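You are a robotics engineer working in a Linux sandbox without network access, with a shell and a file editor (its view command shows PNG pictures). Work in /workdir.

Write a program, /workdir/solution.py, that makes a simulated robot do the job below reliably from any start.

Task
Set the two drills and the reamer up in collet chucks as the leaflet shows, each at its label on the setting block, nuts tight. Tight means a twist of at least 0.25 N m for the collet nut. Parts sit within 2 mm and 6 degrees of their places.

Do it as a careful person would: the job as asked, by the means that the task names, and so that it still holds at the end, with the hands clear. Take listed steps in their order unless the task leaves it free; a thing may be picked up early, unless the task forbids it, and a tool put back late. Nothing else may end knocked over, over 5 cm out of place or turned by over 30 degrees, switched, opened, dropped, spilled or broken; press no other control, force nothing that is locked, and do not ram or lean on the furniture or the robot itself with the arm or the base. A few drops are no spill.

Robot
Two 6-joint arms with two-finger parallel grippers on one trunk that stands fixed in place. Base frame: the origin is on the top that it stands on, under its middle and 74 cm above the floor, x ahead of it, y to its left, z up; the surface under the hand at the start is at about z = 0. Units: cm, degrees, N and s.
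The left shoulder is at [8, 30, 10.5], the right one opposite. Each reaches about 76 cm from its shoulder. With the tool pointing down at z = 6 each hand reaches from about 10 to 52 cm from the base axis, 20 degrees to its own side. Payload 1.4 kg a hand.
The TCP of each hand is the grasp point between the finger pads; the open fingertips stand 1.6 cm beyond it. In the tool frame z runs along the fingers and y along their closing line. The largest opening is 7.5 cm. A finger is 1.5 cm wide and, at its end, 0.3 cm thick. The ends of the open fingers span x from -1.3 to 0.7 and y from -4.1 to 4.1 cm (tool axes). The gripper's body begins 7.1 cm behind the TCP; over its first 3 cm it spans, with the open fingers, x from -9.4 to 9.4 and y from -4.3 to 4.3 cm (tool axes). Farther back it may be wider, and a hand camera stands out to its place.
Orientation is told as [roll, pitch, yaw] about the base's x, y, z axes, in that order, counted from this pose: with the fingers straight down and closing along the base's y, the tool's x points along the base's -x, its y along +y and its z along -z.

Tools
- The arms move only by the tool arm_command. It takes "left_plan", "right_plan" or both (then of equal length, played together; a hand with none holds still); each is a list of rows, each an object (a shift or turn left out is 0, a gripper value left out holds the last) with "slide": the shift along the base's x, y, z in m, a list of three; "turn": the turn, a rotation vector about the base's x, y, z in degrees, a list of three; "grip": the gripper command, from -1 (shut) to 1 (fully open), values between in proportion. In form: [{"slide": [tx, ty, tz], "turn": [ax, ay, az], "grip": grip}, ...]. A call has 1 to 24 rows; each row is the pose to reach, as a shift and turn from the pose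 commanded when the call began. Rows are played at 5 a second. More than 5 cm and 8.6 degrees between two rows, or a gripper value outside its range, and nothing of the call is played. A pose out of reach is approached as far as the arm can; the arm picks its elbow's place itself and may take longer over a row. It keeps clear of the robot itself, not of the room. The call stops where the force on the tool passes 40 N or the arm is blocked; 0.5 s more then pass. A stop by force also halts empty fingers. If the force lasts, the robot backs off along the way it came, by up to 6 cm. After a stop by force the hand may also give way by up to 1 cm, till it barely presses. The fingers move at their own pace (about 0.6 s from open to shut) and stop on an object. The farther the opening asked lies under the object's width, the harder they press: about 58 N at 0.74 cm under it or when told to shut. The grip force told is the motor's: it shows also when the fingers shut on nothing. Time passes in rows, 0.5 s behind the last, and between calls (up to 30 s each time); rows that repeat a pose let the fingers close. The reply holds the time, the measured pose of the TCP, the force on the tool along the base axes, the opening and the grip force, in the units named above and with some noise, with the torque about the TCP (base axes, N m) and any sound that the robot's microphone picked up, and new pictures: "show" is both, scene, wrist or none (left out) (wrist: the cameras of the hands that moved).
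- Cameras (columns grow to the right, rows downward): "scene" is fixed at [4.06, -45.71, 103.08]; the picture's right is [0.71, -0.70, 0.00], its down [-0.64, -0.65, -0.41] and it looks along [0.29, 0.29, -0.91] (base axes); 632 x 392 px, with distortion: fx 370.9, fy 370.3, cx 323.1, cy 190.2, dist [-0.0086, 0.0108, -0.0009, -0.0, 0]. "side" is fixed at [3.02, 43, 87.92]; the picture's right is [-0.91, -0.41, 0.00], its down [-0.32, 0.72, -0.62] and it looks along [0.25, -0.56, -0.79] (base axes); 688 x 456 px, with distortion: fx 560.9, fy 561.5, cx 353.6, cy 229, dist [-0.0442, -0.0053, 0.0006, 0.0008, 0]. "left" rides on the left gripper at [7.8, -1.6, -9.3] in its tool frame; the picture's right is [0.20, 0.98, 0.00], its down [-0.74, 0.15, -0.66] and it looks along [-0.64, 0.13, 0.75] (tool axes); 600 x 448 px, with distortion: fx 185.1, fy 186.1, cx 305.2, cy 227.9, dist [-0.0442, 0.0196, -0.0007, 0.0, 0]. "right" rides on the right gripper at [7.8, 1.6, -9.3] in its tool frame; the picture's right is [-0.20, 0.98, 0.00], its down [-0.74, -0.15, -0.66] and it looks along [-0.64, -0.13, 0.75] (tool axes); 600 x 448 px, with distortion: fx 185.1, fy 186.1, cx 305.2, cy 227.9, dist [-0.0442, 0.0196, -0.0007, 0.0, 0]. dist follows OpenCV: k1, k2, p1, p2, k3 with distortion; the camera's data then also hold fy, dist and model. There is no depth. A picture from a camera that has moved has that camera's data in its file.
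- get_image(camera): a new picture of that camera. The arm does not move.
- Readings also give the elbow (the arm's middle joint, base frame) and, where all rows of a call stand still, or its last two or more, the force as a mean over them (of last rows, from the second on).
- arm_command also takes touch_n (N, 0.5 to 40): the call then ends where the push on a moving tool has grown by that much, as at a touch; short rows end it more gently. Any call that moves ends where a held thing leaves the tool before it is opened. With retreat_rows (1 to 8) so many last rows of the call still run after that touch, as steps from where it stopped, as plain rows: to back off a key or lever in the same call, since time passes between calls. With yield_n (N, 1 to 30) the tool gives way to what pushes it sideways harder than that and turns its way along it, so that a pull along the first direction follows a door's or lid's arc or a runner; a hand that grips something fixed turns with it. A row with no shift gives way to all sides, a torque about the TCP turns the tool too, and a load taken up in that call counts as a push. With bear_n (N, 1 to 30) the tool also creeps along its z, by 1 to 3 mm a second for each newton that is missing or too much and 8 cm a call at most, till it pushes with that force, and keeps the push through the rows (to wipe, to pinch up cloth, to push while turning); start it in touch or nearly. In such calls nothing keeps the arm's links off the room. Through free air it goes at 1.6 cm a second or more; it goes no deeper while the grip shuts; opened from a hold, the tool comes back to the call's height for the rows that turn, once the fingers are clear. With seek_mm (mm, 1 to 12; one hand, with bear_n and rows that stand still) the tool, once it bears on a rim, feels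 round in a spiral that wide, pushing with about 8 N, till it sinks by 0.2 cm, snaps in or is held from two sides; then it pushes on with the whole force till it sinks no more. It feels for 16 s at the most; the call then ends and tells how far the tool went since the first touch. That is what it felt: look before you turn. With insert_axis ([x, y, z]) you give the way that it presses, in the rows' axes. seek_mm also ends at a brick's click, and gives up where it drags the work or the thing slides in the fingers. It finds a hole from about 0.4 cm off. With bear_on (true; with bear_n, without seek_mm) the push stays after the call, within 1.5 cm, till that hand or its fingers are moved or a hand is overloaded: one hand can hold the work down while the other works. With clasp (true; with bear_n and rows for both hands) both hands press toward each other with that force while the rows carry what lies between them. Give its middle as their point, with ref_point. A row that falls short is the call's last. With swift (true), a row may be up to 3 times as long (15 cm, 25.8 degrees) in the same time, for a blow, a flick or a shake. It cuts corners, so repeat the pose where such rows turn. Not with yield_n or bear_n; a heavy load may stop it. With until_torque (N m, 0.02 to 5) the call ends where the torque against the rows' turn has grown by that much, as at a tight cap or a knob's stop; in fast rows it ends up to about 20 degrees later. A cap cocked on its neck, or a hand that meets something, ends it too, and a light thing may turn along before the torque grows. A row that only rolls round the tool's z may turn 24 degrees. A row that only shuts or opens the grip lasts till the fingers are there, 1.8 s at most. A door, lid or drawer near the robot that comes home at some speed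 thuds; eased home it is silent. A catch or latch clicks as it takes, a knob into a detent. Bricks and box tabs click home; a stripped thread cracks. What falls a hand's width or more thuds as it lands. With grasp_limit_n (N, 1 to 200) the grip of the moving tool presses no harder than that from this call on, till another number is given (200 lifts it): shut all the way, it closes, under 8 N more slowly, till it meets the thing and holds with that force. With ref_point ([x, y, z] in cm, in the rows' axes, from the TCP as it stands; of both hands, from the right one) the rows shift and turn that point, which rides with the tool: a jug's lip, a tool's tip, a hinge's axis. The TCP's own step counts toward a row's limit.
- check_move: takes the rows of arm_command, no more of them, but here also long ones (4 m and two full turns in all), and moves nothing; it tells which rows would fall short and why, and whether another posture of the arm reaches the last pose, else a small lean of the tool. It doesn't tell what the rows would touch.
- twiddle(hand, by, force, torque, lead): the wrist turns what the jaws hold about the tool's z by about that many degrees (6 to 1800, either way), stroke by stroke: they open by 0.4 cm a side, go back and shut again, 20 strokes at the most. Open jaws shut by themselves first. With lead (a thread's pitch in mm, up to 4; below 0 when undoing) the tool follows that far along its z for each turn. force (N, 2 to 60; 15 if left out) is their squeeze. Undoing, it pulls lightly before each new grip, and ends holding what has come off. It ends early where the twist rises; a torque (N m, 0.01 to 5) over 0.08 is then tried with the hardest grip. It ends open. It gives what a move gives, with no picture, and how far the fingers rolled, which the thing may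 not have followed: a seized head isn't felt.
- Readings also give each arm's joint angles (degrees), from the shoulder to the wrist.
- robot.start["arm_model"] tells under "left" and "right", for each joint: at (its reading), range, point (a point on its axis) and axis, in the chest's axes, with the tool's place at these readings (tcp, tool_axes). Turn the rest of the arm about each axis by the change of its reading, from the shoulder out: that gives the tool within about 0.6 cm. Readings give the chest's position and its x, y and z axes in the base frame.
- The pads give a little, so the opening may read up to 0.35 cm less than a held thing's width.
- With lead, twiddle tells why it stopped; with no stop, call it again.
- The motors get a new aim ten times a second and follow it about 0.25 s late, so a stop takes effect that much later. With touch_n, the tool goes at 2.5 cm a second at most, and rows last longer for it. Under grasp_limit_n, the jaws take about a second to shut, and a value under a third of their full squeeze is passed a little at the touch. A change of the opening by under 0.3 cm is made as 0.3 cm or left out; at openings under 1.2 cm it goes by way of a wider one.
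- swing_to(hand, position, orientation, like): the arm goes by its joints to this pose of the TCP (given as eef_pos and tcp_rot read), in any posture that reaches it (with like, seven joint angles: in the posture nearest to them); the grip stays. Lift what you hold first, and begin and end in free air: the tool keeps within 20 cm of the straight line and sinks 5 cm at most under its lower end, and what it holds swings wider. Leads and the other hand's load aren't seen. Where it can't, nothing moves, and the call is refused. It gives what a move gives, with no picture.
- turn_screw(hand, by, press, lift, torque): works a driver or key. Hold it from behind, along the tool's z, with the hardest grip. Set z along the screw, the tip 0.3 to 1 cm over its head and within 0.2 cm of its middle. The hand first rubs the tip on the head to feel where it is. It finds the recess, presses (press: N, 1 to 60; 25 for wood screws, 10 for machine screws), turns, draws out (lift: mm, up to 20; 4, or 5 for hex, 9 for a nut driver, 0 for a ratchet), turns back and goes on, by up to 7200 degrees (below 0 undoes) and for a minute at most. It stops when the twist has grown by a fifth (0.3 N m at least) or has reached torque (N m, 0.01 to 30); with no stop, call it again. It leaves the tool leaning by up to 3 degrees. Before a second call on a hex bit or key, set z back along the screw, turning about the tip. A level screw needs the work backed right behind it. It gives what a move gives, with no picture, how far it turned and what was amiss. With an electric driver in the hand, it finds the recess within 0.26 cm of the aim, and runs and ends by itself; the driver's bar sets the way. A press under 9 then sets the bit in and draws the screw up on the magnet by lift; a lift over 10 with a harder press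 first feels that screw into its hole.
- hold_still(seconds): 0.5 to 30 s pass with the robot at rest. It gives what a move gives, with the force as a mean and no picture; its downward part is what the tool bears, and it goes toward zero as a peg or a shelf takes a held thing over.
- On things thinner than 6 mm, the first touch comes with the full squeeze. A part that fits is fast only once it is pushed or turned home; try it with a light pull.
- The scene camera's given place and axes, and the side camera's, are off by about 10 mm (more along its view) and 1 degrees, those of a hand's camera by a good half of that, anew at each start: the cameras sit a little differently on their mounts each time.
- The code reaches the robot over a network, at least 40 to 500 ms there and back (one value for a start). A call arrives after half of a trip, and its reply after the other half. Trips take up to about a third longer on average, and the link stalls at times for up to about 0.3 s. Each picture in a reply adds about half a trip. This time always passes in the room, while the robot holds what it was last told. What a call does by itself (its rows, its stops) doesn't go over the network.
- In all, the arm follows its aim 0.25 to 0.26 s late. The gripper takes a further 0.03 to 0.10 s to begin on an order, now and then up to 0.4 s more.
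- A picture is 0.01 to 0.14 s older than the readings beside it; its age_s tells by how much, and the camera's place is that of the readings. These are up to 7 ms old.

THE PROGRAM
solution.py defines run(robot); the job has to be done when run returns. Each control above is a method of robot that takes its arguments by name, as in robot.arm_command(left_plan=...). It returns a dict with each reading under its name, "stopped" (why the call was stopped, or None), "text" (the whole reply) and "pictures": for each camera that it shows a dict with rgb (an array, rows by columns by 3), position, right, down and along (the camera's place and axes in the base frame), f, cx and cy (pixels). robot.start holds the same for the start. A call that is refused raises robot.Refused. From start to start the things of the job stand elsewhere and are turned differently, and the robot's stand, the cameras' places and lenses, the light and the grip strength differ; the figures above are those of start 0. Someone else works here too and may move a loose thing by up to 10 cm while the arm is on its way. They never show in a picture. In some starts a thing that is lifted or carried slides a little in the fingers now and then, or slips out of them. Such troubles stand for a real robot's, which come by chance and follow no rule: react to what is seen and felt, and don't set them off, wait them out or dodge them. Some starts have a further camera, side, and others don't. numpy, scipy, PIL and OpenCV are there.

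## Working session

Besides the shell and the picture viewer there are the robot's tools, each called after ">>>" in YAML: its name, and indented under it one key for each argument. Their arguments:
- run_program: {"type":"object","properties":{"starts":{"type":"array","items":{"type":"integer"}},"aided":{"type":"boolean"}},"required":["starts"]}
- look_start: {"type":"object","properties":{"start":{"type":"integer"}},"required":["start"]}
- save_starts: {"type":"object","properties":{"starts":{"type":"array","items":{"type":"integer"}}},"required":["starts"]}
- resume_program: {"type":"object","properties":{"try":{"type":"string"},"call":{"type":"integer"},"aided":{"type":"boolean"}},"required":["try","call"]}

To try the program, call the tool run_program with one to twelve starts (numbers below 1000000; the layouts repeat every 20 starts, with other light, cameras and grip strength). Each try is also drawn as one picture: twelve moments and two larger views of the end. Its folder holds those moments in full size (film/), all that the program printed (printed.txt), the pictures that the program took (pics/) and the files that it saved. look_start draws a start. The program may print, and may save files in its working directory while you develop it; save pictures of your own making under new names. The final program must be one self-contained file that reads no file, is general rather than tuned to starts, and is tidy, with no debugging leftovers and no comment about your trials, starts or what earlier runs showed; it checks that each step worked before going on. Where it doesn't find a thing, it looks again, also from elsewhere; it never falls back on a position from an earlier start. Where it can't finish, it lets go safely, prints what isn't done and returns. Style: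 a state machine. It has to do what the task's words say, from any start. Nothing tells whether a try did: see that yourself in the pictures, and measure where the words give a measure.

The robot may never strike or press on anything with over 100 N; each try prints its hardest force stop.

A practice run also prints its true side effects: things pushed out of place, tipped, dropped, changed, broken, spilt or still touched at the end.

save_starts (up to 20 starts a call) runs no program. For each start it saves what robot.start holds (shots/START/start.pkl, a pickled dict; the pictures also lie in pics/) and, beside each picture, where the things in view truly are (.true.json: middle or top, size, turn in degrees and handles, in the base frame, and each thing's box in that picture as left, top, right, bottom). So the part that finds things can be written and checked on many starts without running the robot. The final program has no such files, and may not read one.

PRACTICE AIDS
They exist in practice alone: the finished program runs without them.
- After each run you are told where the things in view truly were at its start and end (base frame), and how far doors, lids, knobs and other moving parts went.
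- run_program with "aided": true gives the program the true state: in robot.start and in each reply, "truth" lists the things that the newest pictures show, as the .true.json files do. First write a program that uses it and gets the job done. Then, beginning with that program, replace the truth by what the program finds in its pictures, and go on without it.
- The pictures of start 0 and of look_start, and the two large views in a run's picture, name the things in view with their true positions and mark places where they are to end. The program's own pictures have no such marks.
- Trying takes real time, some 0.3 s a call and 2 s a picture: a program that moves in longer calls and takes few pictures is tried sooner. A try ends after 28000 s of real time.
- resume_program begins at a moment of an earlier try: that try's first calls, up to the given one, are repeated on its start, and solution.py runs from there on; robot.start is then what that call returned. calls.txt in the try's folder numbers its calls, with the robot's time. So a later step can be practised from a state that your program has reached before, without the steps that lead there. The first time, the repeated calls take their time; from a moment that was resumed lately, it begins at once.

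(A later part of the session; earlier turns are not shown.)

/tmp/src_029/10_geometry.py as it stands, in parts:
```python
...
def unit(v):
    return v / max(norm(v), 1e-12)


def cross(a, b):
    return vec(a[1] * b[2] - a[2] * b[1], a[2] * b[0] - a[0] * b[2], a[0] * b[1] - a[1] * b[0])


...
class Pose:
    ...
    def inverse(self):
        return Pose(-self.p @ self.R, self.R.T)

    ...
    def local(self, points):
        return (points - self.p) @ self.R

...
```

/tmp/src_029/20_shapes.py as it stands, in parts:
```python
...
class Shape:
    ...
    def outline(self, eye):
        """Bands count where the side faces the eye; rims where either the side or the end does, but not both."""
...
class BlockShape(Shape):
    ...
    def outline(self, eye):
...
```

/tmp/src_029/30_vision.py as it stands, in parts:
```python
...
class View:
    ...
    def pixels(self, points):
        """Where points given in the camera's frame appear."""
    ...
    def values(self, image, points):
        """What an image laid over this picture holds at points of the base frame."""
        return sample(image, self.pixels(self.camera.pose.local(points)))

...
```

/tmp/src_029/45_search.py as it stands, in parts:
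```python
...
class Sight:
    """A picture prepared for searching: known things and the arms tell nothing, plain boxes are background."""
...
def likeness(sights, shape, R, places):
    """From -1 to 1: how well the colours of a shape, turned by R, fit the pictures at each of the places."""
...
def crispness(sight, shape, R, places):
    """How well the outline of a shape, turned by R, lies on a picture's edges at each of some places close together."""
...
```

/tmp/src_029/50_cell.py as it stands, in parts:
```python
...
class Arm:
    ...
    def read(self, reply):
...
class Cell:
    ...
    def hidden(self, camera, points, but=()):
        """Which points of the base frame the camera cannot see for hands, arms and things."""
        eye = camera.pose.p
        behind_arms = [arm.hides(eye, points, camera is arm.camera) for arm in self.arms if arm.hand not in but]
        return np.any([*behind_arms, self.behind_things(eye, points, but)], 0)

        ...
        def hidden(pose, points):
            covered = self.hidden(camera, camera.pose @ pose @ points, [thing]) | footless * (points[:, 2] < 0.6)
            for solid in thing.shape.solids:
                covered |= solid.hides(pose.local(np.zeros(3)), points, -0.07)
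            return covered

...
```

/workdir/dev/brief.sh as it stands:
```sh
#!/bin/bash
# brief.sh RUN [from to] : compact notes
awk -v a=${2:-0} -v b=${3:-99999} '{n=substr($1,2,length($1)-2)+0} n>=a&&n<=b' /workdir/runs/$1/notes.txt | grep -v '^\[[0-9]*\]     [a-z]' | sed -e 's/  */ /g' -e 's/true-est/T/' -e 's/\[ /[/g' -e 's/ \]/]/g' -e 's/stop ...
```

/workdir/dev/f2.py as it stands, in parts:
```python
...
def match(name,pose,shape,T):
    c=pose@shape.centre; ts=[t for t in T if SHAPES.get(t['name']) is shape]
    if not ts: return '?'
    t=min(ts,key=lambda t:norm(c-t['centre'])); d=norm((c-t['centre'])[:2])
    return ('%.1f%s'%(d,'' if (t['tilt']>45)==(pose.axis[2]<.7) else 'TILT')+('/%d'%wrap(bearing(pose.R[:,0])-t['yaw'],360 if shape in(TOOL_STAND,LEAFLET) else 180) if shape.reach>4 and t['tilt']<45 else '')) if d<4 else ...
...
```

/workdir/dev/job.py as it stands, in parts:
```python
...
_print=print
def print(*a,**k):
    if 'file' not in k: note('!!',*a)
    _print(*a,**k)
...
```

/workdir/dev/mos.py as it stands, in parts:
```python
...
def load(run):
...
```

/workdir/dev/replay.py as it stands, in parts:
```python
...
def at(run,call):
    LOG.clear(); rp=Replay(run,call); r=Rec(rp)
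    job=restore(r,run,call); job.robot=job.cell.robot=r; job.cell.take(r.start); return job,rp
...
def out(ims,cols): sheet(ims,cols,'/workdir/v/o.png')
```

View /workdir/runs/029_start205/film.png

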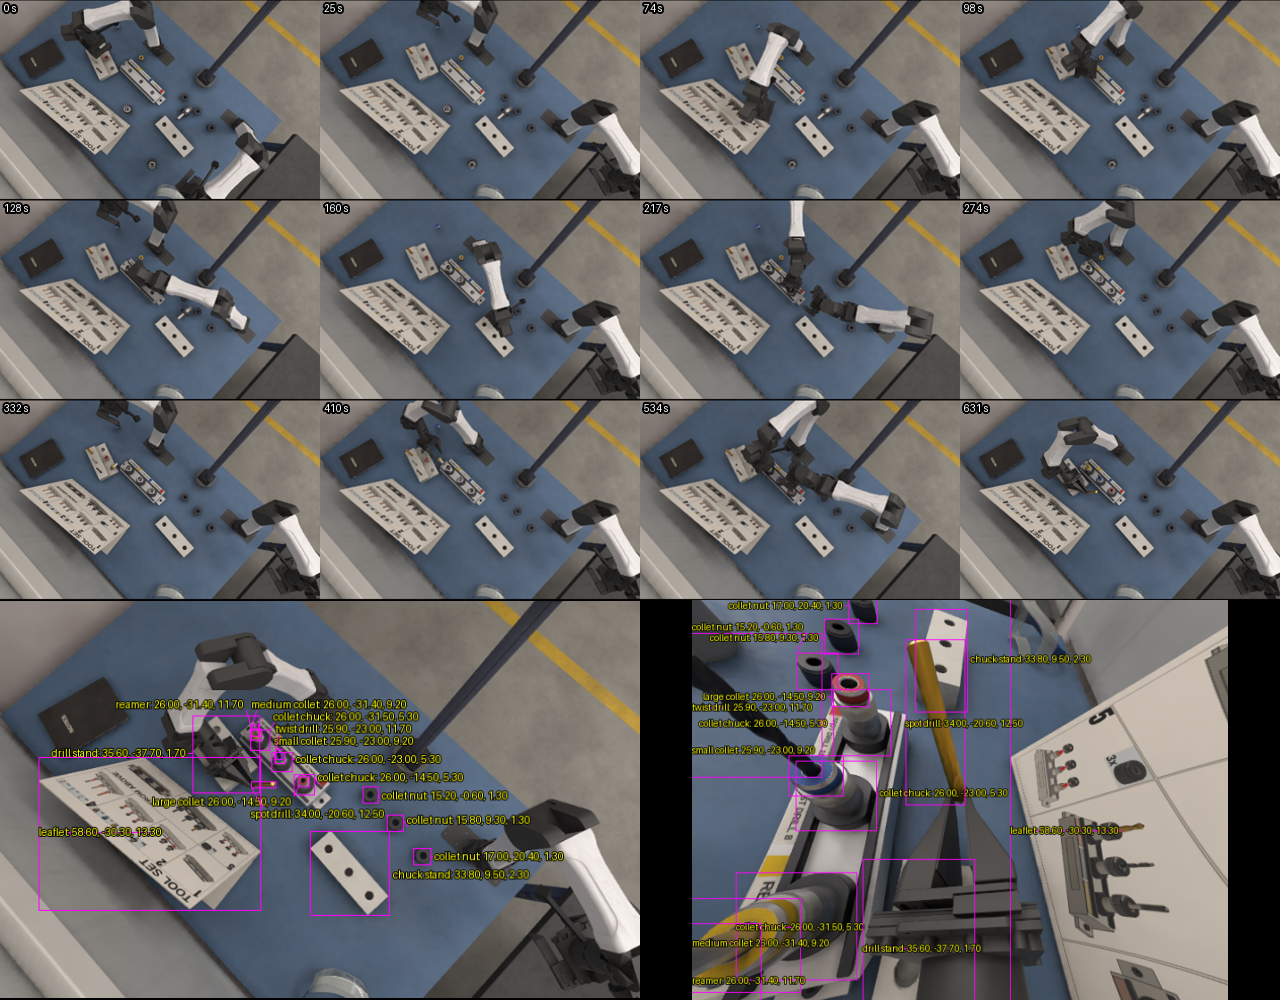

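```bash
cd /workdir; python3 - <<'E'
import pickle,numpy as np
L=pickle.load(open('runs/029_start205/log.pkl','rb'))
for i in [*range(213,219),*range(236,252)]:
    n,k,o=L[i]
    if n!='arm_command': print(i,n); continue
    arm='left' if 'left_plan' in k else 'right'
    rows=k[arm+'_plan']
    print(i,arm,len(rows),np.round(np.array(rows[-1]['slide'])*100,1),np.round(rows[-1]['turn']),o[arm+'_eef_pos'],o[arm+'_tcp_rot'],o[arm+'_joint angles'],o[arm+'_contact_force'],o[arm+'_width'],o['text'].split('\n')[0][:120])
    if i in(239,240): print(np.round([r['slide'] for r in rows],3).tolist())
E
W=170 dev/brief.sh 029_start205 100 199 | grep -v "load\|resemb\|play\|peer" | head -90
```

```text
213 right 7 [ 1.  -0.3 -2.2] [ 0.  0. -0.] [38.65, -41.46, 6.91] [0.2, -22.9, -14.3] [-19.8, 6.1, 0.0, 111.4, 39.7, 87.7, -5.1] [-0.4, -0.9, 0.7] 2.78 time: 555.0
214 right 3 [ 0.  0. -0.] [ 0. -0.  0.] [38.71, -41.36, 6.84] [0.4, -22.8, -14.3] [-19.7, 6.3, 0.0, 111.3, 39.7, 87.5, -5.0] [-1.7, -0.1, 0.1] 0.67 time: 556.4
215 right 6 [ 0.1 -0.   4.5] [0. 0. 0.] [38.72, -41.38, 11.14] [0.4, -22.7, -14.3] [-19.7, 5.0, 0.0, 102.8, 49.6, 87.6, -5.0] [0.3, -0.1, -1.1] 0.67 time: 558.2
216 right 12 [-12.1  18.4   7.9] [-0. -1. 35.] [26.65, -23.09, 19.06] [0.3, -23.4, 20.8] [17.9, -21.6, 0.0, 107.3, 70.9, 88.6, -2.6] [0.1, -0.1, -0.9] 0.67 time: 561.4
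217 left 24 [ 24.9 -43.9  -3.3] [   6.  -52. -109.] [38.01, 2.54, 15.61] [-5.8, -48.6, -40.6] [37.7, 0.2, 0.0, 108.4, 23.1, 82.0, -1.9] [-0.2, 0.9, 0.9] 7.46 time: 567.0
218 left 8 [-13.5 -15.7   0.8] [ -9.  -7. -29.] [24.5, -13.21, 16.41] [-4.3, -59.8, -71.3] [63.3, 4.1, 0.0, 109.9, 6.7, 78.8, -4.1] [0.7, -0.6, -0.4] 7.46 time: 569.1
236 right 4 [ 0.3 -0.4 -2.8] [-2. -2.  0.] [34.41, -52.34, 9.36] [0.0, -15.3, -44.5] [-38.1, 15.2, 0.0, 93.7, 55.9, 91.7, 6.2] [0.3, -0.8, -0.4] 3.2 time: 596.5
237 right 7 [ 0.4 -0.5 -2.3] [-0. -0.  0.] [34.83, -52.86, 7.11] [-0.3, -15.9, -44.2] [-38.2, 16.8, 0.0, 96.9, 50.6, 92.0, 5.8] [-0.1, -0.3, -0.2] 3.2 time: 598.7
238 right 3 [-0.  0. -0.] [ 0. -0.  0.] [34.83, -52.86, 7.1] [-0.3, -15.9, -44.2] [-38.2, 16.8, 0.0, 96.9, 50.5, 92.0, 5.8] [-0.2, -0.5, 0.3] 1.08 time: 600.1
239 right 6 [0.  0.  4.5] [0. 0. 0.] [34.82, -52.9, 11.43] [-0.3, -15.8, -44.3] [-38.3, 16.1, 0.0, 87.9, 60.4, 92.0, 5.8] [0.5, 0.2, -1.0] 1.07 time: 601.9
[[0.0, 0.0, 0.011], [0.0, 0.0, 0.022], [0.0, 0.0, 0.034], [0.0, 0.0, 0.045], [0.0, 0.0, 0.045], [0.0, 0.0, 0.045]]
240 right 18 [-8.5 37.9  7.8] [ 1.  2. 79.] [28.83, -13.2, 20.36] [0.8, -22.3, 34.9] [35.9, -6.0, 0.0, 92.5, 71.2, 89.6, 1.0] [4.4, 2.4, 10.4] 1.07 time: 606.3
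[[0.014, 0.032, 0.01], [0.024, 0.064, 0.019], [0.031, 0.097, 0.029], [0.035, 0.129, 0.038], [0.034, 0.162, 0.047], [0.031, 0.193, 0.055], [0.024, 0.223, 0.064], [0.014, 0.251, 0.072], [0.001, 0.278, 0.08], [-0.014, 0.302, 0.088], [-0.031, 0.324, 0.096], [-0.05, 0.343, 0.103], [-0.071, 0.36, 0.11], [-0.092, 0.373, 0.117], [-0.088, 0.377, 0.098], [-0.085, 0.379, 0.084], [-0.085, 0.379, 0.078], [-0.085, 0.379, 0.078]]
241 right 8 [-2.5 -1.7 -1.2] [-5.  5. 40.] [27.23, -11.15, 19.29] [-1.6, -23.1, 76.0] [39.4, -6.1, 0.0, 94.9, 71.3, 77.8, -34.2] [1.2, 10.9, 15.6] 1.07 time: 608.6
242 right 16 [-1.  -3.7 -0.1] [ -5.   9. -80.] [26.83, -12.07, 20.19] [-1.4, -21.8, 76.5] [38.7, -6.2, 0.0, 92.6, 75.2, 78.0, -35.6] [1.3, 10.3, 14.7] 1.07 time: 609.6
243 left 24 [  2.9 -49.    1. ] [  13.  -64. -106.] [15.98, -2.77, 19.86] [-0.1, -59.7, -44.7] [86.8, -19.4, 0.0, 120.4, 27.2, 125.2, 24.5] [-0.2, 1.6, -1.0] 7.46 time: 615.2
244 left 4 [ 2.6 -2.4 -2. ] [-0. -0.  0.] [18.64, -5.12, 17.99] [-0.2, -60.4, -44.1] [81.7, -14.0, 0.0, 121.8, 17.7, 121.8, 20.8] [-0.1, 0.1, 1.1] 7.46 time: 616.6
245 get_image
246 get_image
247 left 24 [-1.8 51.2  0.3] [-5. 59. 98.] [16.89, 46.03, 18.16] [3.4, -9.5, 60.1] [-53.5, -14.2, 0.0, 103.2, 82.0, 94.4, 6.6] [-0.6, -0.6, -1.0] 7.46 time: 622.7
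248 left 4 [-3.9  0.3  0.8] [-5.  0. 11.] [13.0, 46.49, 18.92] [1.4, -5.1, 71.0] [-66.5, -13.2, 0.0, 100.8, 87.4, 91.8, 4.5] [0.4, -0.1, -0.1] 7.46 time: 624.1
249 right 24 [10.3 -8.1 -2.6] [  41.   66. -128.] [26.75, -12.14, 20.23] [-1.5, -21.5, 76.6] [38.9, -6.2, 0.0, 92.5, 75.5, 78.2, -35.6] [1.5, 9.0, 15.3] 1.07 time: 625.1
250 right 24 [ 11.3  -9.1 -13.8] [  19.   84. -144.] [27.5, -12.76, 20.13] [3.4, -23.2, 69.2] [34.0, -5.1, 0.0, 91.8, 75.9, 74.0, -33.4] [1.9, 9.5, 19.9] 1.07 time: 626.1
251 right 23 [ 10.1  -8.4 -16.5] [  11.   86. -138.] [35.99, -23.93, 9.96] [41.7, 55.5, -48.9] [-19.8, 27.5, 0.0, 109.8, 69.5, 28.3, 35.6] [1.0, 0.3, 8.9] 1.07 time: 630.7
[101] grip p [17.77 -34.95 11.93] w 1.2 F [-0.04 -0.01 0.11] T [-0.01 -0.03 0.]
[104] hints [array([18.8, 1.6, 1.])]
[104] == SEARCH t=287
[104] == INSPECT t=287
[107] examine [16.42 -34.01 1.13] 2 0.34 medium collet [16.72 -34.01 1.12] tilt 82
[107] accept medium collet [16.63 -34.18 1.11] yaw -101.7 tilt 81.7 T [-0.53 0.08 -0.01] yaw -62.0 tilt 81 0.0
[107] == SEARCH t=298
[107] == CHOOSE t=298
[107] plan right medium collet [16.63 -34.18 1.11] yaw -101.7 tilt 81.7 T [-0.53 0.08 -0.01] yaw -62.0 tilt 81 -> None pitch 45 tilt 31
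[107] == APPROACH t=298
[110] track r medium collet [16.6 -34.04 1.13] yaw -102.6 tilt 81.2 T [-0.5 -0.06 -0.03] yaw -62.0 tilt 81 sup 0.59 len 182 off 1.0
[110] == GRASP t=316
[111] track r medium collet [16.61 -34.07 1.18] yaw -102.8 tilt 81.2 T [-0.51 -0.03 -0.08] yaw -62.0 tilt 81 sup 0.55 len 197 off 1.3
[113] grip p [16.55 -34.58 2.3] w 3.48 F [-0.17 -1.05 1.66] T [0.01 0.04 0.02]
[114] track r medium collet [16.72 -34.2 3.38] yaw -102.8 tilt 81.9 T [-0.62 -0. -0.08] yaw -63.0 tilt 82 sup 0.61 len 121 off 0.7
[114] == CARRY t=323
[115] stopped: row 14 (right hand): the held thing left the tool; the commanded pose is now th
[115] ['heard: thud']
[115] !! carry: the medium collet has slipped out of the fingers
[115] == RECOVER t=326
[119] hints [array([30.2 , -39.8 , 2.54]), array([19.4, -34.4, 1.]), array([19.4, 1.6, 1.])]
[119] == SEARCH t=332
[119] == INSPECT t=332
[121] examine [19.4 -34.4 1.] 2 -0.41 medium collet [22.1 -32.6 5.93] tilt 82
[121] == SEARCH t=339
[121] == INSPECT t=339
[123] examine [30.2 -39.8 2.54] 2 0.57 medium collet [30.2 -40.1 2.65] tilt 82
[123] accept medium collet [30.29 -40.13 2.65] yaw 93.9 tilt 77.5 T [-0.49 -0.07 0.05] yaw 51.0 tilt 78 0.0
[123] == SEARCH t=354
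[123] == CHOOSE t=354
[123] plan right medium collet [30.29 -40.13 2.65] yaw 93.9 tilt 77.5 T [-0.49 -0.07 0.05] yaw 51.0 tilt 78 -> None pitch 90 tilt 13
[123] == APPROACH t=354
[125] track r medium collet [30.37 -40.12 2.71] yaw 94.0 tilt 77.0 T [-0.57 -0.08 -0.01] yaw 51.0 tilt 78 sup 0.47 len 205 off 1.3
[125] == GRASP t=371
[126] track r medium collet [30.41 -40.11 2.76] yaw 94.3 tilt 76.7 T [-0.61 -0.09 -0.06] yaw 51.0 tilt 78 sup 0.45 len 236 off 1.6
[130] grip p [32.1 -40.45 3.82] w 0.0 F [-1.7 -2.17 10.28] T [0.15 -0.68 -0.16]
[130] !! grasp: the medium collet is not between the fingers
[130] == RECOVER t=379
[133] grip p [32.32 -40.24 3.87] w 1.2 F [-1.34 -0.67 8.99] T [-0.1 -0.72 -0.01]
[136] hints [array([26., -41., 1.]), array([41. , -39.8, 1.]), array([28.4, -52.4, 1.]), array([34.4, -36.8, 1.]), array([38. , -55.4, 1.])]
[136] == SEARCH t=388
[136] == INSPECT t=388
[138] examine [26. -39.76 1.13] 2 0.47 medium collet [26. -40.06 1.12] tilt 82
[138] accept medium collet [26.14 -40.1 1.1] yaw -4.0 tilt 79.3 T [-0.74 -0.2 -0.] yaw 160.0 tilt 81 0.0
[138] == SEARCH t=396
[138] == CHOOSE t=396
[138] plan right medium collet [26.14 -40.1 1.1] yaw -4.0 tilt 79.3 T [-0.74 -0.2 -0.] yaw 160.0 tilt 81 -> 2 pitch 45 tilt 37
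[138] == APPROACH t=396
[139] track r medium collet [26.1 -40.12 1.09] yaw -3.9 tilt 78.4 T [-0.7 -0.18 0.01] yaw 160.0 tilt 81 sup 0.55 len 183 off 1.2
[139] == GRASP t=408
[140] track r medium collet [26.1 -40.13 1.09] yaw -3.9 tilt 78.2 T [-0.7 -0.17 0.01] yaw 160.0 tilt 81 sup 0.49 len 191 off 0.7
[141] stopped: row 7 (right hand): the force on the tool changed by as much as was asked; the 
[142] grip p [25.69 -42.02 2.5] w 2.39 F [-0.94 -2.3 1.4] T [0.03 0. 0.02]
[143] track r medium collet [26.15 -40.37 3.83] yaw -3.9 tilt 77.5 T [-0.75 -0.03 0.07] yaw 159.0 tilt 80 NOFIT
[143] track r medium collet [26.15 -40.37 3.83] yaw -3.9 tilt 77.5 T [-0.75 -0.03 0.07] yaw 159.0 tilt 80 NOFIT
[143] track r medium collet [26.07 -40.24 3.87] yaw -3.6 tilt 77.8 T [-0.67 -0.16 0.03] yaw 159.0 tilt 80 sup 0.43 len 214 off 1.8
[143] == CARRY t=415
[146] watch [4.73 24.24 7.39]
[148] track r medium collet [26.08 -30.84 12.83] yaw 50.6 tilt 4.6 T [-0.68 -0.26 -0.03] yaw 169.0 tilt 4 sup 0.54 len 219 off 1.4
[148] == INSERT t=429
[150] track r medium collet [26.62 -31.21 12.39] yaw 49.3 tilt 0.3 T [-0.52 -0.39 -0.09] yaw 168.0 tilt 0 NOFIT
[150] track r medium collet [26.62 -31.22 12.39] yaw 49.3 tilt 0.1 T [-0.52 -0.38 -0.09] yaw 168.0 tilt 0 sup 0.48 len 220 off 0.8
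[152] track r medium collet [26.62 -31.2 12.03] yaw 49.2 tilt 0.2 T [-0.52 -0.4 -0.03] yaw 168.0 tilt 0 NOFIT
[152] track r medium collet [26.62 -31.2 12.03] yaw 49.2 tilt 0.3 T [-0.52 -0.4 -0.03] yaw 168.0 tilt 0 sup 0.49 len 220 off 0.6
[156] == RELEASE t=436
[157] grip p [25.83 -30.77 11.7] w 4.58 F [-0.18 0.22 0.51] T [-0.02 0.02 0.01]
[158] track r medium collet [26.65 -31.14 9.23] yaw -90.8 tilt 0.2 T [-0.65 -0.36 -0.03] yaw 168.0 tilt 0 sup 0.53 len 131 off 0.8
[160] track l medium collet [26.61 -31.16 9.31] yaw -90.8 tilt 1.2 T [-0.61 -0.34 -0.11] yaw 168.0 tilt 0 sup 0.48 len 90 off 0.5
[160] == CHOOSE t=443
[160] plan right small collet [13.55 -56.45 1.75] yaw 0.0 tilt 0.0 T [-0.55 0.05 0.05] yaw 90.0 tilt 0 -> 1 pitch 15 tilt 15
[160] == APPROACH t=443
[163] track r small collet [13.64 -56.27 1.75] yaw 0.0 tilt 0.0 T [-0.64 -0.13 0.05] yaw 90.0 tilt 0 sup 0.66 len 213 off 0.4
[163] == GRASP t=454
[164] track r small collet [13.65 -56.28 1.75] yaw -0.0 tilt 0.1 T [-0.65 -0.12 0.05] yaw 90.0 tilt 0 sup 0.64 len 240 off 1.4
[166] grip p [13.71 -56.16 3.92] w 2.39 F [-0.21 0.45 0.11] T [0.02 0. 0.03]
[167] track r small collet [13.58 -56.21 4.08] yaw 0.0 tilt 0.2 T [-0.58 -0.09 0.02] yaw 90.0 tilt 0 sup 0.73 len 230 off 2.4
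[167] == CARRY t=461
[168] track r small collet [26.48 -22.74 13.27] yaw 95.2 tilt 0.3 T [-0.58 -0.26 0.03] yaw -175.0 tilt 0 sup 0.79 len 227 off 0.7
[168] == INSERT t=466
[173] == RELEASE t=474
[174] grip p [26.24 -22.69 11.72] w 4.58 F [-0.03 0.1 -0.13] T [0.03 -0.01 0.]
[175] track r small collet [26.48 -22.71 9.19] yaw -90.1 tilt 0.3 T [-0.58 -0.29 0.01] yaw -176.0 tilt 0 sup 0.84 len 172 off 1.0
[175] == CHOOSE t=477
[175] plan right large collet [31.48 -45.45 2.21] yaw 0.0 tilt 0.1 T [-0.68 -0.25 -0.01] yaw -106.0 tilt 0 -> 0 pitch 15 tilt 15
[175] == APPROACH t=477
[176] track r large collet [31.4 -45.48 2.2] yaw 0.1 tilt 0.1 T [-0.6 -0.22 -0.] yaw -106.0 tilt 0 sup 0.86 len 183 off 0.8
[176] == GRASP t=481
[177] track r large collet [31.41 -45.48 2.2] yaw 0.1 tilt 0.1 T [-0.61 -0.22 -0.] yaw -106.0 tilt 0 sup 0.82 len 206 off 0.3
[179] grip p [31.27 -45.39 4.36] w 2.45 F [-0.98 0.53 0.49] T [0.02 -0.01 0.03]
[180] track r large collet [31.48 -45.42 5.98] yaw 0.2 tilt 1.0 T [-0.68 -0.28 -0.08] yaw -106.0 tilt 0 sup 0.77 len 249 off 2.1
```

```bash
cd /workdir; sed -n 1,40p dev/mos.py; ls runs/029_start205/pics | tail -30; ls runs/029_start205/film
```

```text
import sys,pickle,cv2,numpy as np,glob
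class Lazy(dict):
    def __init__(s,p,f): dict.__init__(s,p); s.f=f
    def __missing__(s,k):
        if k=='rgb': return cv2.imread(s.f)[:,:,::-1].copy()
        raise KeyError(k)
def load(run):
    d=(glob.glob(f'/workdir/runs/{run}') or glob.glob(f'/workdir/runs/{run}*'))[0]
    L=pickle.load(open(glob.glob(d+'/**/log.pkl',recursive=True)[0],'rb'))
    files={c:sorted(glob.glob(d+'/pics/*_%s.png'%c),key=lambda f:int(f.split('/')[-1].split('_')[0])) for c in ('left','right','scene','side')}
    for n,k,o in L[::-1]:
        for c,p in list((o.get('pictures') or {}).items()):
            if 'png' in p: p['rgb']=cv2.imdecode(p.pop('png'),1)
            elif files[c]: o['pictures'][c]=Lazy(p,files[c].pop())
    return L
def pics(log):
    return {(i,c):p for i,(n,k,o) in enumerate(log) for c,p in (o.get('pictures') or {}).items()}
def sheet(ims,cols,out):
    h=max(i.shape[0] for i in ims); w=max(i.shape[1] for i in ims)
    ims=[cv2.copyMakeBorder(i,0,h-i.shape[0],0,w-i.shape[1],0) for i in ims]
    while len(ims)%cols: ims.append(ims[0]*0)
    cv2.imwrite(out,np.vstack([np.hstack(ims[i:i+cols]) for i in range(0,len(ims),cols)]))
if __name__=='__main__':
    P=pics(load(sys.argv[1])); cols=int(sys.argv[2]); k=float(sys.argv[3]); ims=[]
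    for a in sys.argv[4:]:
        f=a.split(':'); i=int(f[0].rstrip('lrsd')); cam={'l':'left','r':'right','s':'scene','d':'side'}.get(f[0][-1])
        p=[v for (j,c),v in P.items() if j==i and (cam is None or c==cam)][0]
        im=p['rgb'][:,:,::-1].copy()
        if len(f)>1: x0,y0,x1,y1=map(int,f[1].split(',')); im=im[y0:y1,x0:x1]
        kk=float(f[2]) if len(f)>2 else k
        im=cv2.resize(im,None,fx=kk,fy=kk,interpolation=cv2.INTER_CUBIC if kk>1 else cv2.INTER_AREA); cv2.putText(im,f[0],(3,18),0,0.6,(0,255,255),2); ims.append(im)
    sheet(ims,cols,'/workdir/v/o.png')
265_right.json
265_right.png
266_left.json
266_left.png
267_right.json
267_right.png
268_left.json
268_left.png
270_right.json
270_right.png
272_left.json
272_left.png
275_right.json
275_right.png
276_right.json
276_right.png
280_right.json
280_right.png
281_right.json
281_right.png
282_right.json
282_right.png
283_right.json
283_right.png
286_right.json
286_right.png
287_left.json
287_left.png
292_right.json
292_right.png
00_0s.png
01_25s.png
02_74s.png
03_98s.png
04_128s.png
05_160s.png
06_217s.png
07_274s.png
08_332s.png
09_410s.png
10_534s.png
11_631s.png
```

```bash
cd /workdir; python3 dev/mos.py 029_start205 2 1 239 240 245 246 241 242 2>&1 | tail -3
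```

```text
(no output)
```

View /workdir/v/o.png

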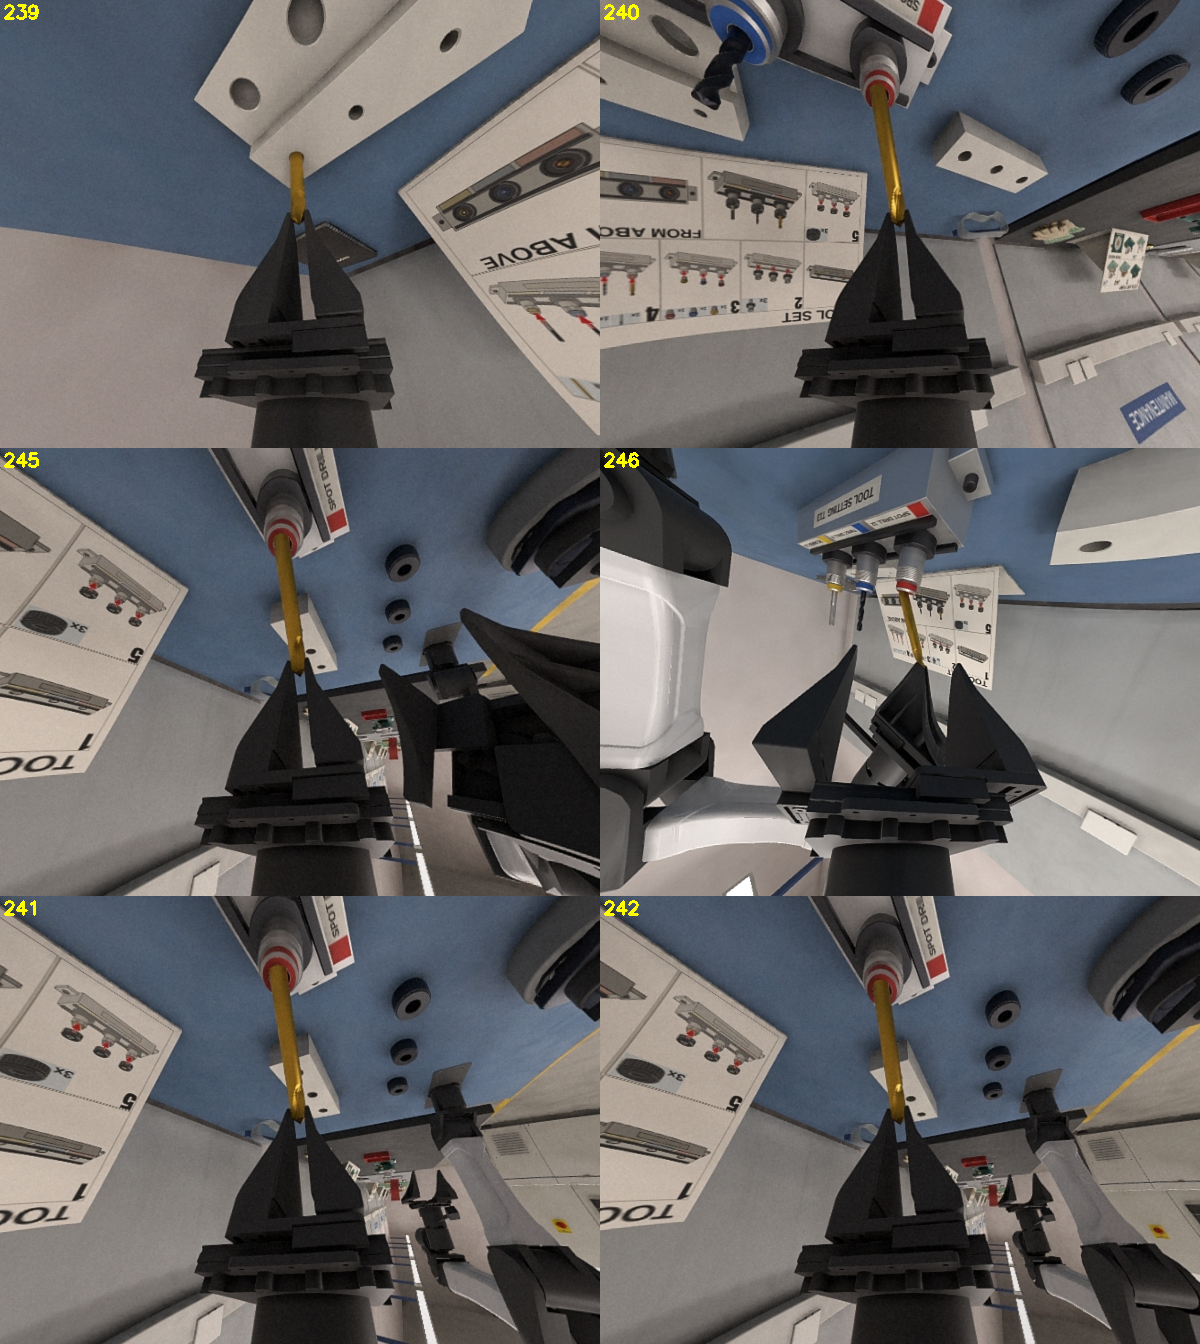

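```bash
cd /workdir; cat dev/replay.py | head -70; grep -n "plan right spot" -A12 runs/029_start209/notes.txt | cut -c1-150 | head -16
```

```text
# offline replay of a logged run from a checkpoint
exec(open('/workdir/dev/lib.py').read())
os.makedirs('/tmp/rp',exist_ok=True); os.chdir('/tmp/rp')
exec(open('/workdir/dev/rec.py').read())
_out=sys.stdout
class Stop(Exception): pass
class Replay:
    class Refused(Exception): pass
    def __init__(s,run,call): s.L=load(run); s.i=call; s.start=s.L[call][2]; s.until=10**9
    def __getattr__(s,name):
        def call(**kw):
            s.i+=1
            if s.i>s.until or s.i>=len(s.L): raise Stop()
            n,k,o=s.L[s.i]
            if n!=name: raise Stop('diverged at %d: %s vs %s'%(s.i,name,n))
            return o
        return call
def at(run,call):
    LOG.clear(); rp=Replay(run,call); r=Rec(rp)
    job=restore(r,run,call); job.robot=job.cell.robot=r; job.cell.take(r.start); return job,rp
def cks(run): return sorted(int(os.path.basename(f)[:-4]) for f in glob.glob('/workdir/runs/%s/ck/*.pkl'%run))
def seen(run,call):
    """job at the last checkpoint before the call, with the arms and picture of that call (no measurements)"""
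    job,rp=at(run,max(c for c in cks(run) if c<call))
    for i in range(rp.i+1,call+1):
        if 'time' in rp.L[i][2] or rp.L[i][2].get('pictures'): job.cell.take(dict(rp.L[i][2],pictures=rp.L[i][2].get('pictures') if i==call else None)); LOG.append(rp.L[i])
    return job
def out(ims,cols): sheet(ims,cols,'/workdir/v/o.png')
208:[133]    plan right spot drill [ 35.72 -57.24   5.56] yaw -0.0 tilt 0.1 true-est [-0.22  0.24  0.14] yaw -92.0 tilt 0 -> 0 pitch 25 tilt 25
209-[133] == APPROACH t=295 cpu=38
210-[136]   track r spot drill [ 35.59 -57.05   5.55] yaw -0.0 tilt 2.2 true-est [-0.09  0.05  0.15] yaw -92.0 tilt 0 sup 0.76 len 131 off 1.3
211-[136]   resemblance spot drill 0.58
212-[136] == GRASP t=306 cpu=38
213-[137]   track r spot drill [ 35.61 -57.05   5.56] yaw -0.0 tilt 2.2 true-est [-0.11  0.05  0.14] yaw -92.0 tilt 0 sup 0.68 len 156 off 2.0
214-[137]   resemblance spot drill 0.45
215-[138]   play p [ 35.66 -57.09   7.18] w 3.19 F [-0.86  1.04 -0.28] T [0.   0.05 0.01]
216-[139]   grip p [ 35.63 -57.07   7.15] w 1.08 F [0.26 0.22 1.01] T [ 0.   -0.02  0.  ]
217-[140] == CARRY t=313 cpu=39
218-[143]   watch [-11.88  17.71   8.78]
219-[145]   track l spot drill [ 26.47 -15.29  17.81] yaw 80.9 tilt 1.9 true-est [-0.27  0.19 -0.01] yaw -12.0 tilt 2 sup 0.80 len 72 off 1.5
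220-[145] == INSERT t=324 cpu=39
```

```bash
cd /workdir; cat > dev/r1.py <<'E'
exec(open('/workdir/dev/replay.py').read())
def overlay(job,cam,things,box,k):
    v=job.cell.views[cam]; im=np.clip(v.image*1.3,0,255).astype(np.uint8)[:,:,::-1]
    x0,y0,x1,y1=box; im=cv2.resize(np.ascontiguousarray(im[y0:y1,x0:x1]),None,fx=k,fy=k,interpolation=cv2.INTER_CUBIC)
    for t in things:
        pose=v.camera.pose.inverse@t.pose; e=t.shape.outline(pose.local(np.zeros(3)))
        for u in v.pixels(pose@e[:,:3]): cv2.circle(im,tuple(((u-(x0,y0)+.5)*k).astype(int)),1,(0,255,0),-1)
    return im
if __name__=='__main__':
    ims=[]
    for a in sys.argv[1:]:
        run,call=a.split(':'); job,rp=at(run,int(call)); ims.append(overlay(job,job.move.arm.name,[job.move.part],(220,90,380,270),4))
    out(ims,2)
E
python3 dev/r1.py 029_start205:236 029_start205:239 029_start209:140 029_start205:215 2>&1 | tail
```

```text
Traceback (most recent call last):
  File "/workdir/dev/r1.py", line 12, in <module>
    run,call=a.split(':'); job,rp=at(run,int(call)); ims.append(overlay(job,job.move.arm.name,[job.move.part],(220,90,380,270),4))
                                  ~~^^^^^^^^^^^^^^^
  File "<string>", line 20, in at
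  File "<string>", line 63, in restore
IndexError: list index out of range
```

```bash
cd /workdir; sed -i 's/job,rp=at(run,int(call)); ims/job=at(run,int(call))[0] if int(call) in cks(run) else seen(run,int(call)); ims/' dev/r1.py; python3 dev/r1.py 029_start205:236 029_start205:239 029_start209:140 029_start205:215 2>&1 | tail
```

```text
(no output)
```

View /workdir/v/o.png

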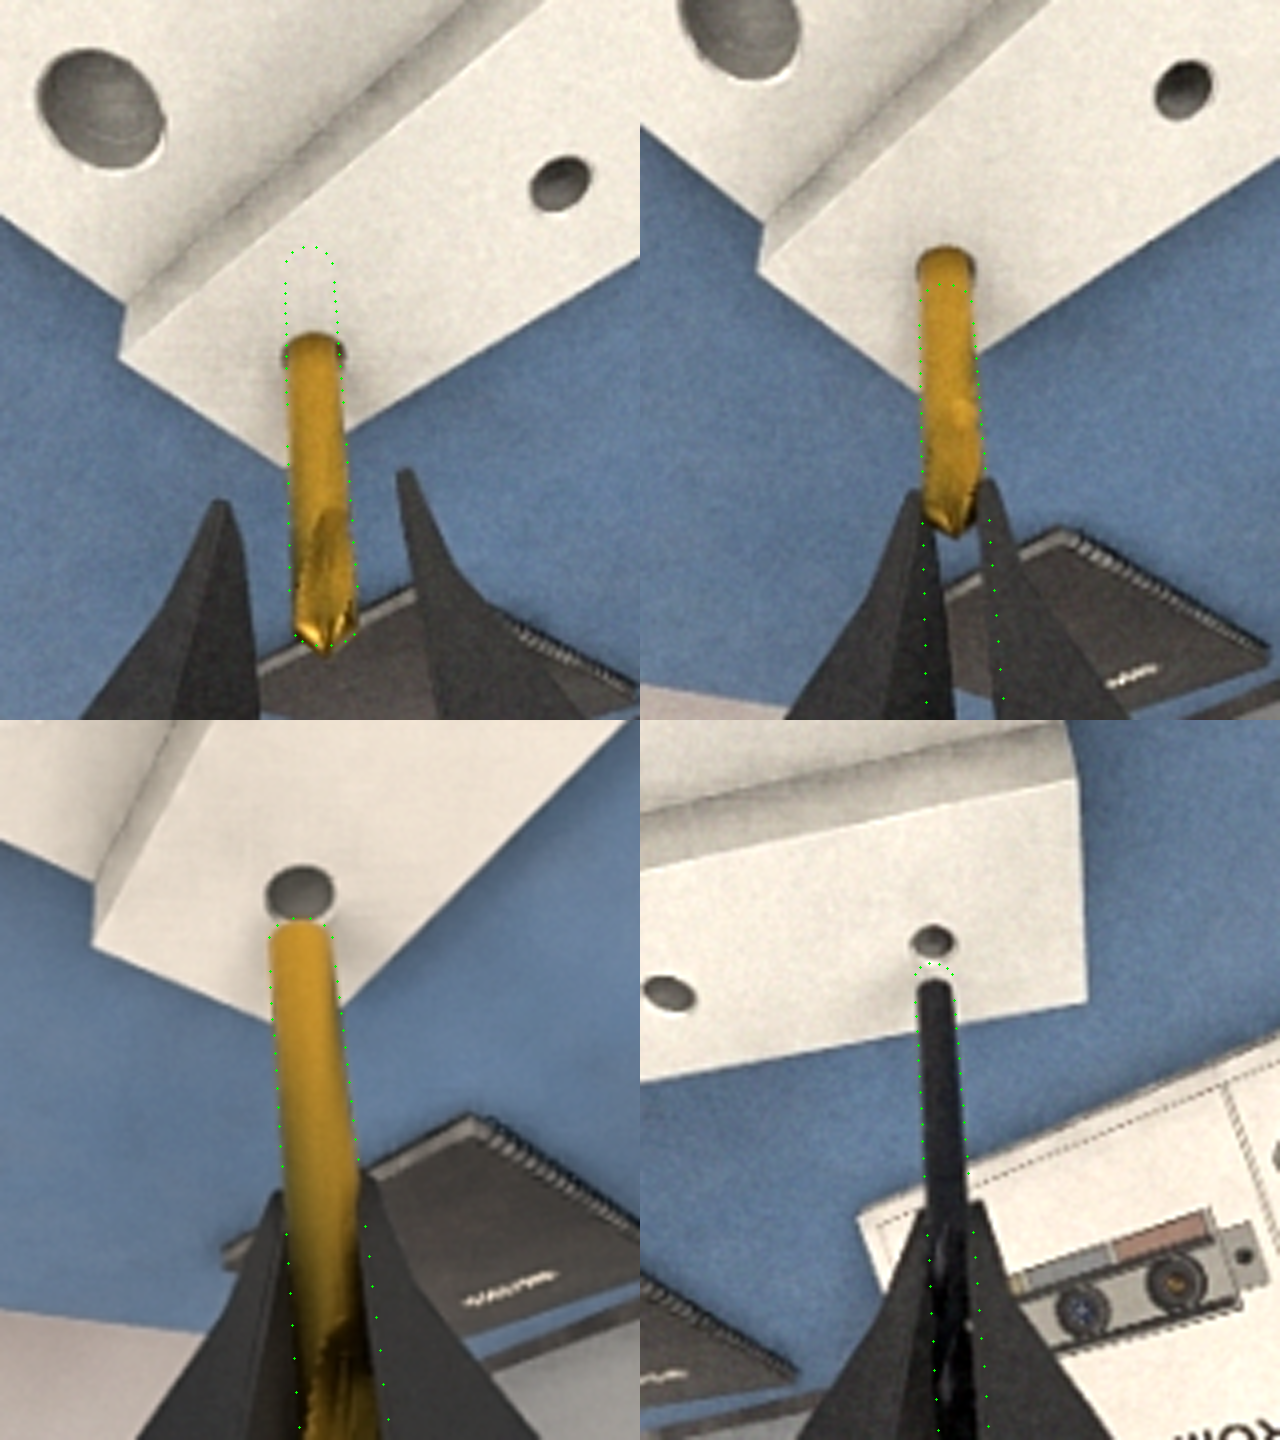

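```bash
cd /workdir; cat > dev/r2.py <<'E'
exec(open('/workdir/dev/r1.py').read().split("if __name__")[0])
_out=open('/dev/null','w')
import re
def lifts(run):
    calls=[];kind=None;prev=None
    for l in open('/workdir/runs/%s/notes.txt'%run):
        m=re.match(r'\[(\d+)\]\s+(.*)',l)
        if not m: continue
        if m[2].startswith('plan'): kind=any(n in m[2] for n in('drill','reamer'))
        if m[2].startswith('== '):
            s=m[2].split()[1]
            if s=='CARRY' and prev=='GRASP' and kind: calls.append(int(m[1]))
            prev=s
    return calls
if __name__=='__main__':
  for d in sorted(sum((glob.glob('/workdir/runs/%s_*'%a) for a in sys.argv[1:]),[])):
    run=os.path.basename(d)
    for c in lifts(run):
        job,rp=at(run,c); part=job.move.part; v=job.cell.views[job.move.arm.name]
        s=np.arange(-3,4.1,0.5); sight=Sight(job.cell,v,[part]); places=part.pose.p-np.outer(s,part.pose.axis)
        a=crispness(sight,part.shape,part.pose.R,places); b=likeness([sight],part.shape,part.pose.R,places)
        _print(run[4:],c,part.name[:5],'%.1f'%s[a.argmax()],np.round(a*100).astype(int),np.round(b*100).astype(int)[::2],flush=True)
E
python3 dev/r2.py 029 027 2>&1 | tail -50
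```

```text
Traceback (most recent call last):
  File "/workdir/dev/r2.py", line 22, in <module>
    _print(run[4:],c,part.name[:5],'%.1f'%s[a.argmax()],np.round(a*100).astype(int),np.round(b*100).astype(int)[::2],flush=True)
    ^^^^^^
NameError: name '_print' is not defined. Did you mean: 'print'?
```

```bash
cd /workdir; sed -i 's/_print(/print(/' dev/r2.py; python3 dev/r2.py 029 027 2>&1 | tail -50
```

```text
start180 182 reame 1.5 [ 4  5  7  9 10 13 19 18 22 25 22 23 23 21 22] [0 0 1 1 1 2 3 4]
start180 206 twist 3.5 [13 14 15 18 21 24 27 25 26 29 25 26 26 31 29] [34 48 50 63 48 40 40 40]
start180 234 spot  1.5 [10 11 12 15 17 21 25 24 26 29 24 25 27 28 25] [21 39 38 46 37 34 28 33]
start183 119 reame 3.5 [ 8  9 11 11 12 17 19 19 22 25 23 23 25 26 24] [12 13 13 14 14 14 16 16]
start183 143 twist 3.0 [10  9 14 17 20 24 26 28 30 31 27 30 32 31 28] [39 41 48 58 48 40 40 40]
start183 167 spot  3.5 [10 11 13 15 16 21 24 24 23 29 29 25 28 30 27] [34 49 59 61 53 38 38 36]
start185 170 reame 1.5 [ 6  8 11 11 14 17 17 22 19 24 24 22 21 21 22] [-11   1   5   5   5   5   6   9]
start185 194 twist 1.5 [ 7 10 13 13 14 21 22 22 23 26 24 21 21 21 22] [17 36 42 59 38 40 40 40]
start185 218 spot  2.5 [ 8  9 10 13 16 20 23 23 26 29 25 29 28 27 26] [55 60 65 66 57 44 41 39]
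start193 170 reame 3.5 [ 8  8 10  9 11 14 17 18 21 21 19 21 23 23 22] [11 14 15 15 15 16 16 18]
start193 194 twist 2.0 [ 9 11 12 13 17 20 24 23 25 27 29 25 25 27 27] [25 47 50 61 41 43 43 43]
start193 216 spot  2.0 [ 8  8 10 12 15 18 22 24 25 27 30 25 28 26 26] [48 53 59 65 68 55 54 52]
start195 131 reame 2.5 [ 6  6  8  9 12 16 18 19 21 23 21 23 21 20 21] [ 9  8  8  8  9 11 12 13]
start195 155 twist 2.0 [ 6  7 10 13 15 19 23 24 25 28 30 27 30 26 24] [36 38 51 61 45 49 48 47]
start195 179 spot  2.0 [ 5  8  9 11 14 19 22 24 26 28 31 28 29 25 25] [49 58 59 67 69 60 58 55]
start175 161 reame 3.0 [ 6  6  8 10 11 15 18 21 22 23 24 24 24 23 22] [11 12 12 12 12 13 14 15]
start175 187 twist 2.0 [ 6  7  9 10 15 17 22 24 25 27 28 25 27 27 24] [31 38 50 58 41 44 43 43]
start175 212 spot  2.5 [ 5  9 10 11 15 20 22 23 29 28 25 30 27 25 25] [45 54 58 65 59 43 43 40]
start200 195 reame 3.5 [ 7  9 10 11 13 14 17 19 19 22 20 20 21 22 21] [10 15 15 15 15 15 15 15]
start200 219 twist 1.5 [12 14 15 18 19 25 26 27 27 29 25 28 28 28 29] [33 45 49 63 46 43 43 43]
start200 241 spot  1.5 [10  9 13 14 17 21 24 24 27 29 25 27 27 28 28] [22 40 44 49 41 36 32 34]
start205 191 reame 1.0 [ 9 11 11 13 16 17 20 21 24 20 22 22 21 22 23] [ 7 14 14 14 14 14 14 14]
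start205 215 twist 1.0 [ 9 11 12 15 18 23 21 26 29 26 22 24 22 23 25] [21 43 43 59 43 27 27 27]
start205 239 spot  3.0 [ 7  9 11 12 15 17 21 24 25 27 27 27 28 27 26] [32 42 50 56 59 65 68 73]
start209 91 reame 1.5 [ 7  9  9 11 12 14 19 18 20 23 18 22 22 22 21] [13 16 16 16 16 16 16 16]
start209 116 twist 1.0 [11 11 17 18 21 26 28 29 30 26 28 28 30 28 26] [44 38 48 60 53 36 36 37]
start209 140 spot  3.5 [10 11 13 15 16 21 25 24 25 30 26 27 30 31 29] [45 56 61 64 57 43 41 39]
start210 94 reame 2.5 [ 6  8  9 11 10 16 19 20 21 21 20 23 22 22 22] [15 15 15 15 15 15 16 17]
start210 118 twist 1.5 [10  9 14 17 19 24 27 28 30 31 26 29 29 30 27] [36 47 53 58 51 50 50 51]
start210 142 spot  3.5 [ 8 10 12 15 17 21 25 26 27 30 29 29 31 31 26] [48 54 59 65 65 50 50 47]
start213 211 reame 3.5 [ 8  9 12 13 14 19 21 23 24 27 26 25 27 28 26] [12 13 14 14 14 14 15 17]
start213 235 twist 2.0 [ 8  9 10 16 17 21 25 26 27 30 32 27 29 30 27] [27 40 49 59 43 45 45 44]
start213 257 spot  3.0 [ 7  7 10 13 13 18 21 22 26 27 23 25 28 27 26] [43 55 61 66 58 44 42 40]
start217 116 reame 0.5 [ 6  6  8  8 11 15 18 20 17 16 18 18 18 16 16] [15 15 15 15 15 15 15 15]
start217 140 twist 3.0 [ 8  8 11 15 16 21 22 23 26 27 25 26 28 28 26] [37 45 46 62 45 45 46 46]
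start217 162 spot  2.0 [ 7 10 11 13 16 20 21 22 22 25 28 25 27 27 28] [52 58 61 67 55 41 40 37]
start218 163 reame 1.5 [ 6  9 10 13 15 20 24 27 27 30 27 29 27 26 26] [ 9  9  9  9  9 10 11 10]
start218 190 twist 2.0 [ 9 11 14 15 19 23 26 26 27 27 30 27 29 29 28] [36 41 46 63 45 50 50 50]
start218 215 spot  3.5 [10 10 13 15 17 21 25 26 28 29 25 28 29 30 28] [50 59 61 67 55 41 41 38]
```

```bash
cd /workdir; cat > dev/r3.py <<'E'
exec(open('/workdir/dev/r2.py').read().split("if __name__")[0])
S=[]
for d in sorted(sum((glob.glob('/workdir/runs/%s_*'%a) for a in sys.argv[1:]),[])):
    run=os.path.basename(d)
    for c in lifts(run):
        try: job,rp=at(run,c)
        except Exception as e: print(run,c,e); continue
        part=job.move.part; v=job.cell.views[job.move.arm.name]; pose=part.pose
        across=unit(cross(Z,pose.local(v.camera.pose.p)))*part.shape.corners[:,0].max()
        along,aside=np.meshgrid(np.arange(-6,10.55,0.1),np.linspace(-2.5,2.5,21))
        pts=pose@(np.outer(along,Z)+np.outer(aside,across))
        S.append((run,c,part.name,v.values(v.image,pts).reshape(21,-1,3).transpose(1,0,2),job.cell.hidden(v.camera,pts,[part]).reshape(21,-1).T))
pickle.dump(S,open('/tmp/tstrips.pkl','wb'))
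ims=[]
for run,c,name,st,h in sorted(S,key=lambda s:s[2]):
    im=cv2.resize(np.clip(st[:,:,::-1]*1.1,0,255).astype(np.uint8),None,fx=2,fy=2); im[120,:6]=(0,0,255); cv2.putText(im,run[-3:],(0,12),0,0.4,(0,0,255),1); ims.append(cv2.copyMakeBorder(im,0,2,0,2,0))
out(ims,29)
E
python3 dev/r3.py 029 027 026 024 2>&1 | tail -5
```

```text
    ~~~~^^^^^^^^^^^^^^^^^^^^^^^^^^^^^^^^^^^^^^^^^^^^^^^^^^^^^^^^^^^
  File "<string>", line 1
    exec(open('/workdir/dev/r1.py').read().split("
                                                 ^
SyntaxError: unterminated string literal (detected at line 1)
```

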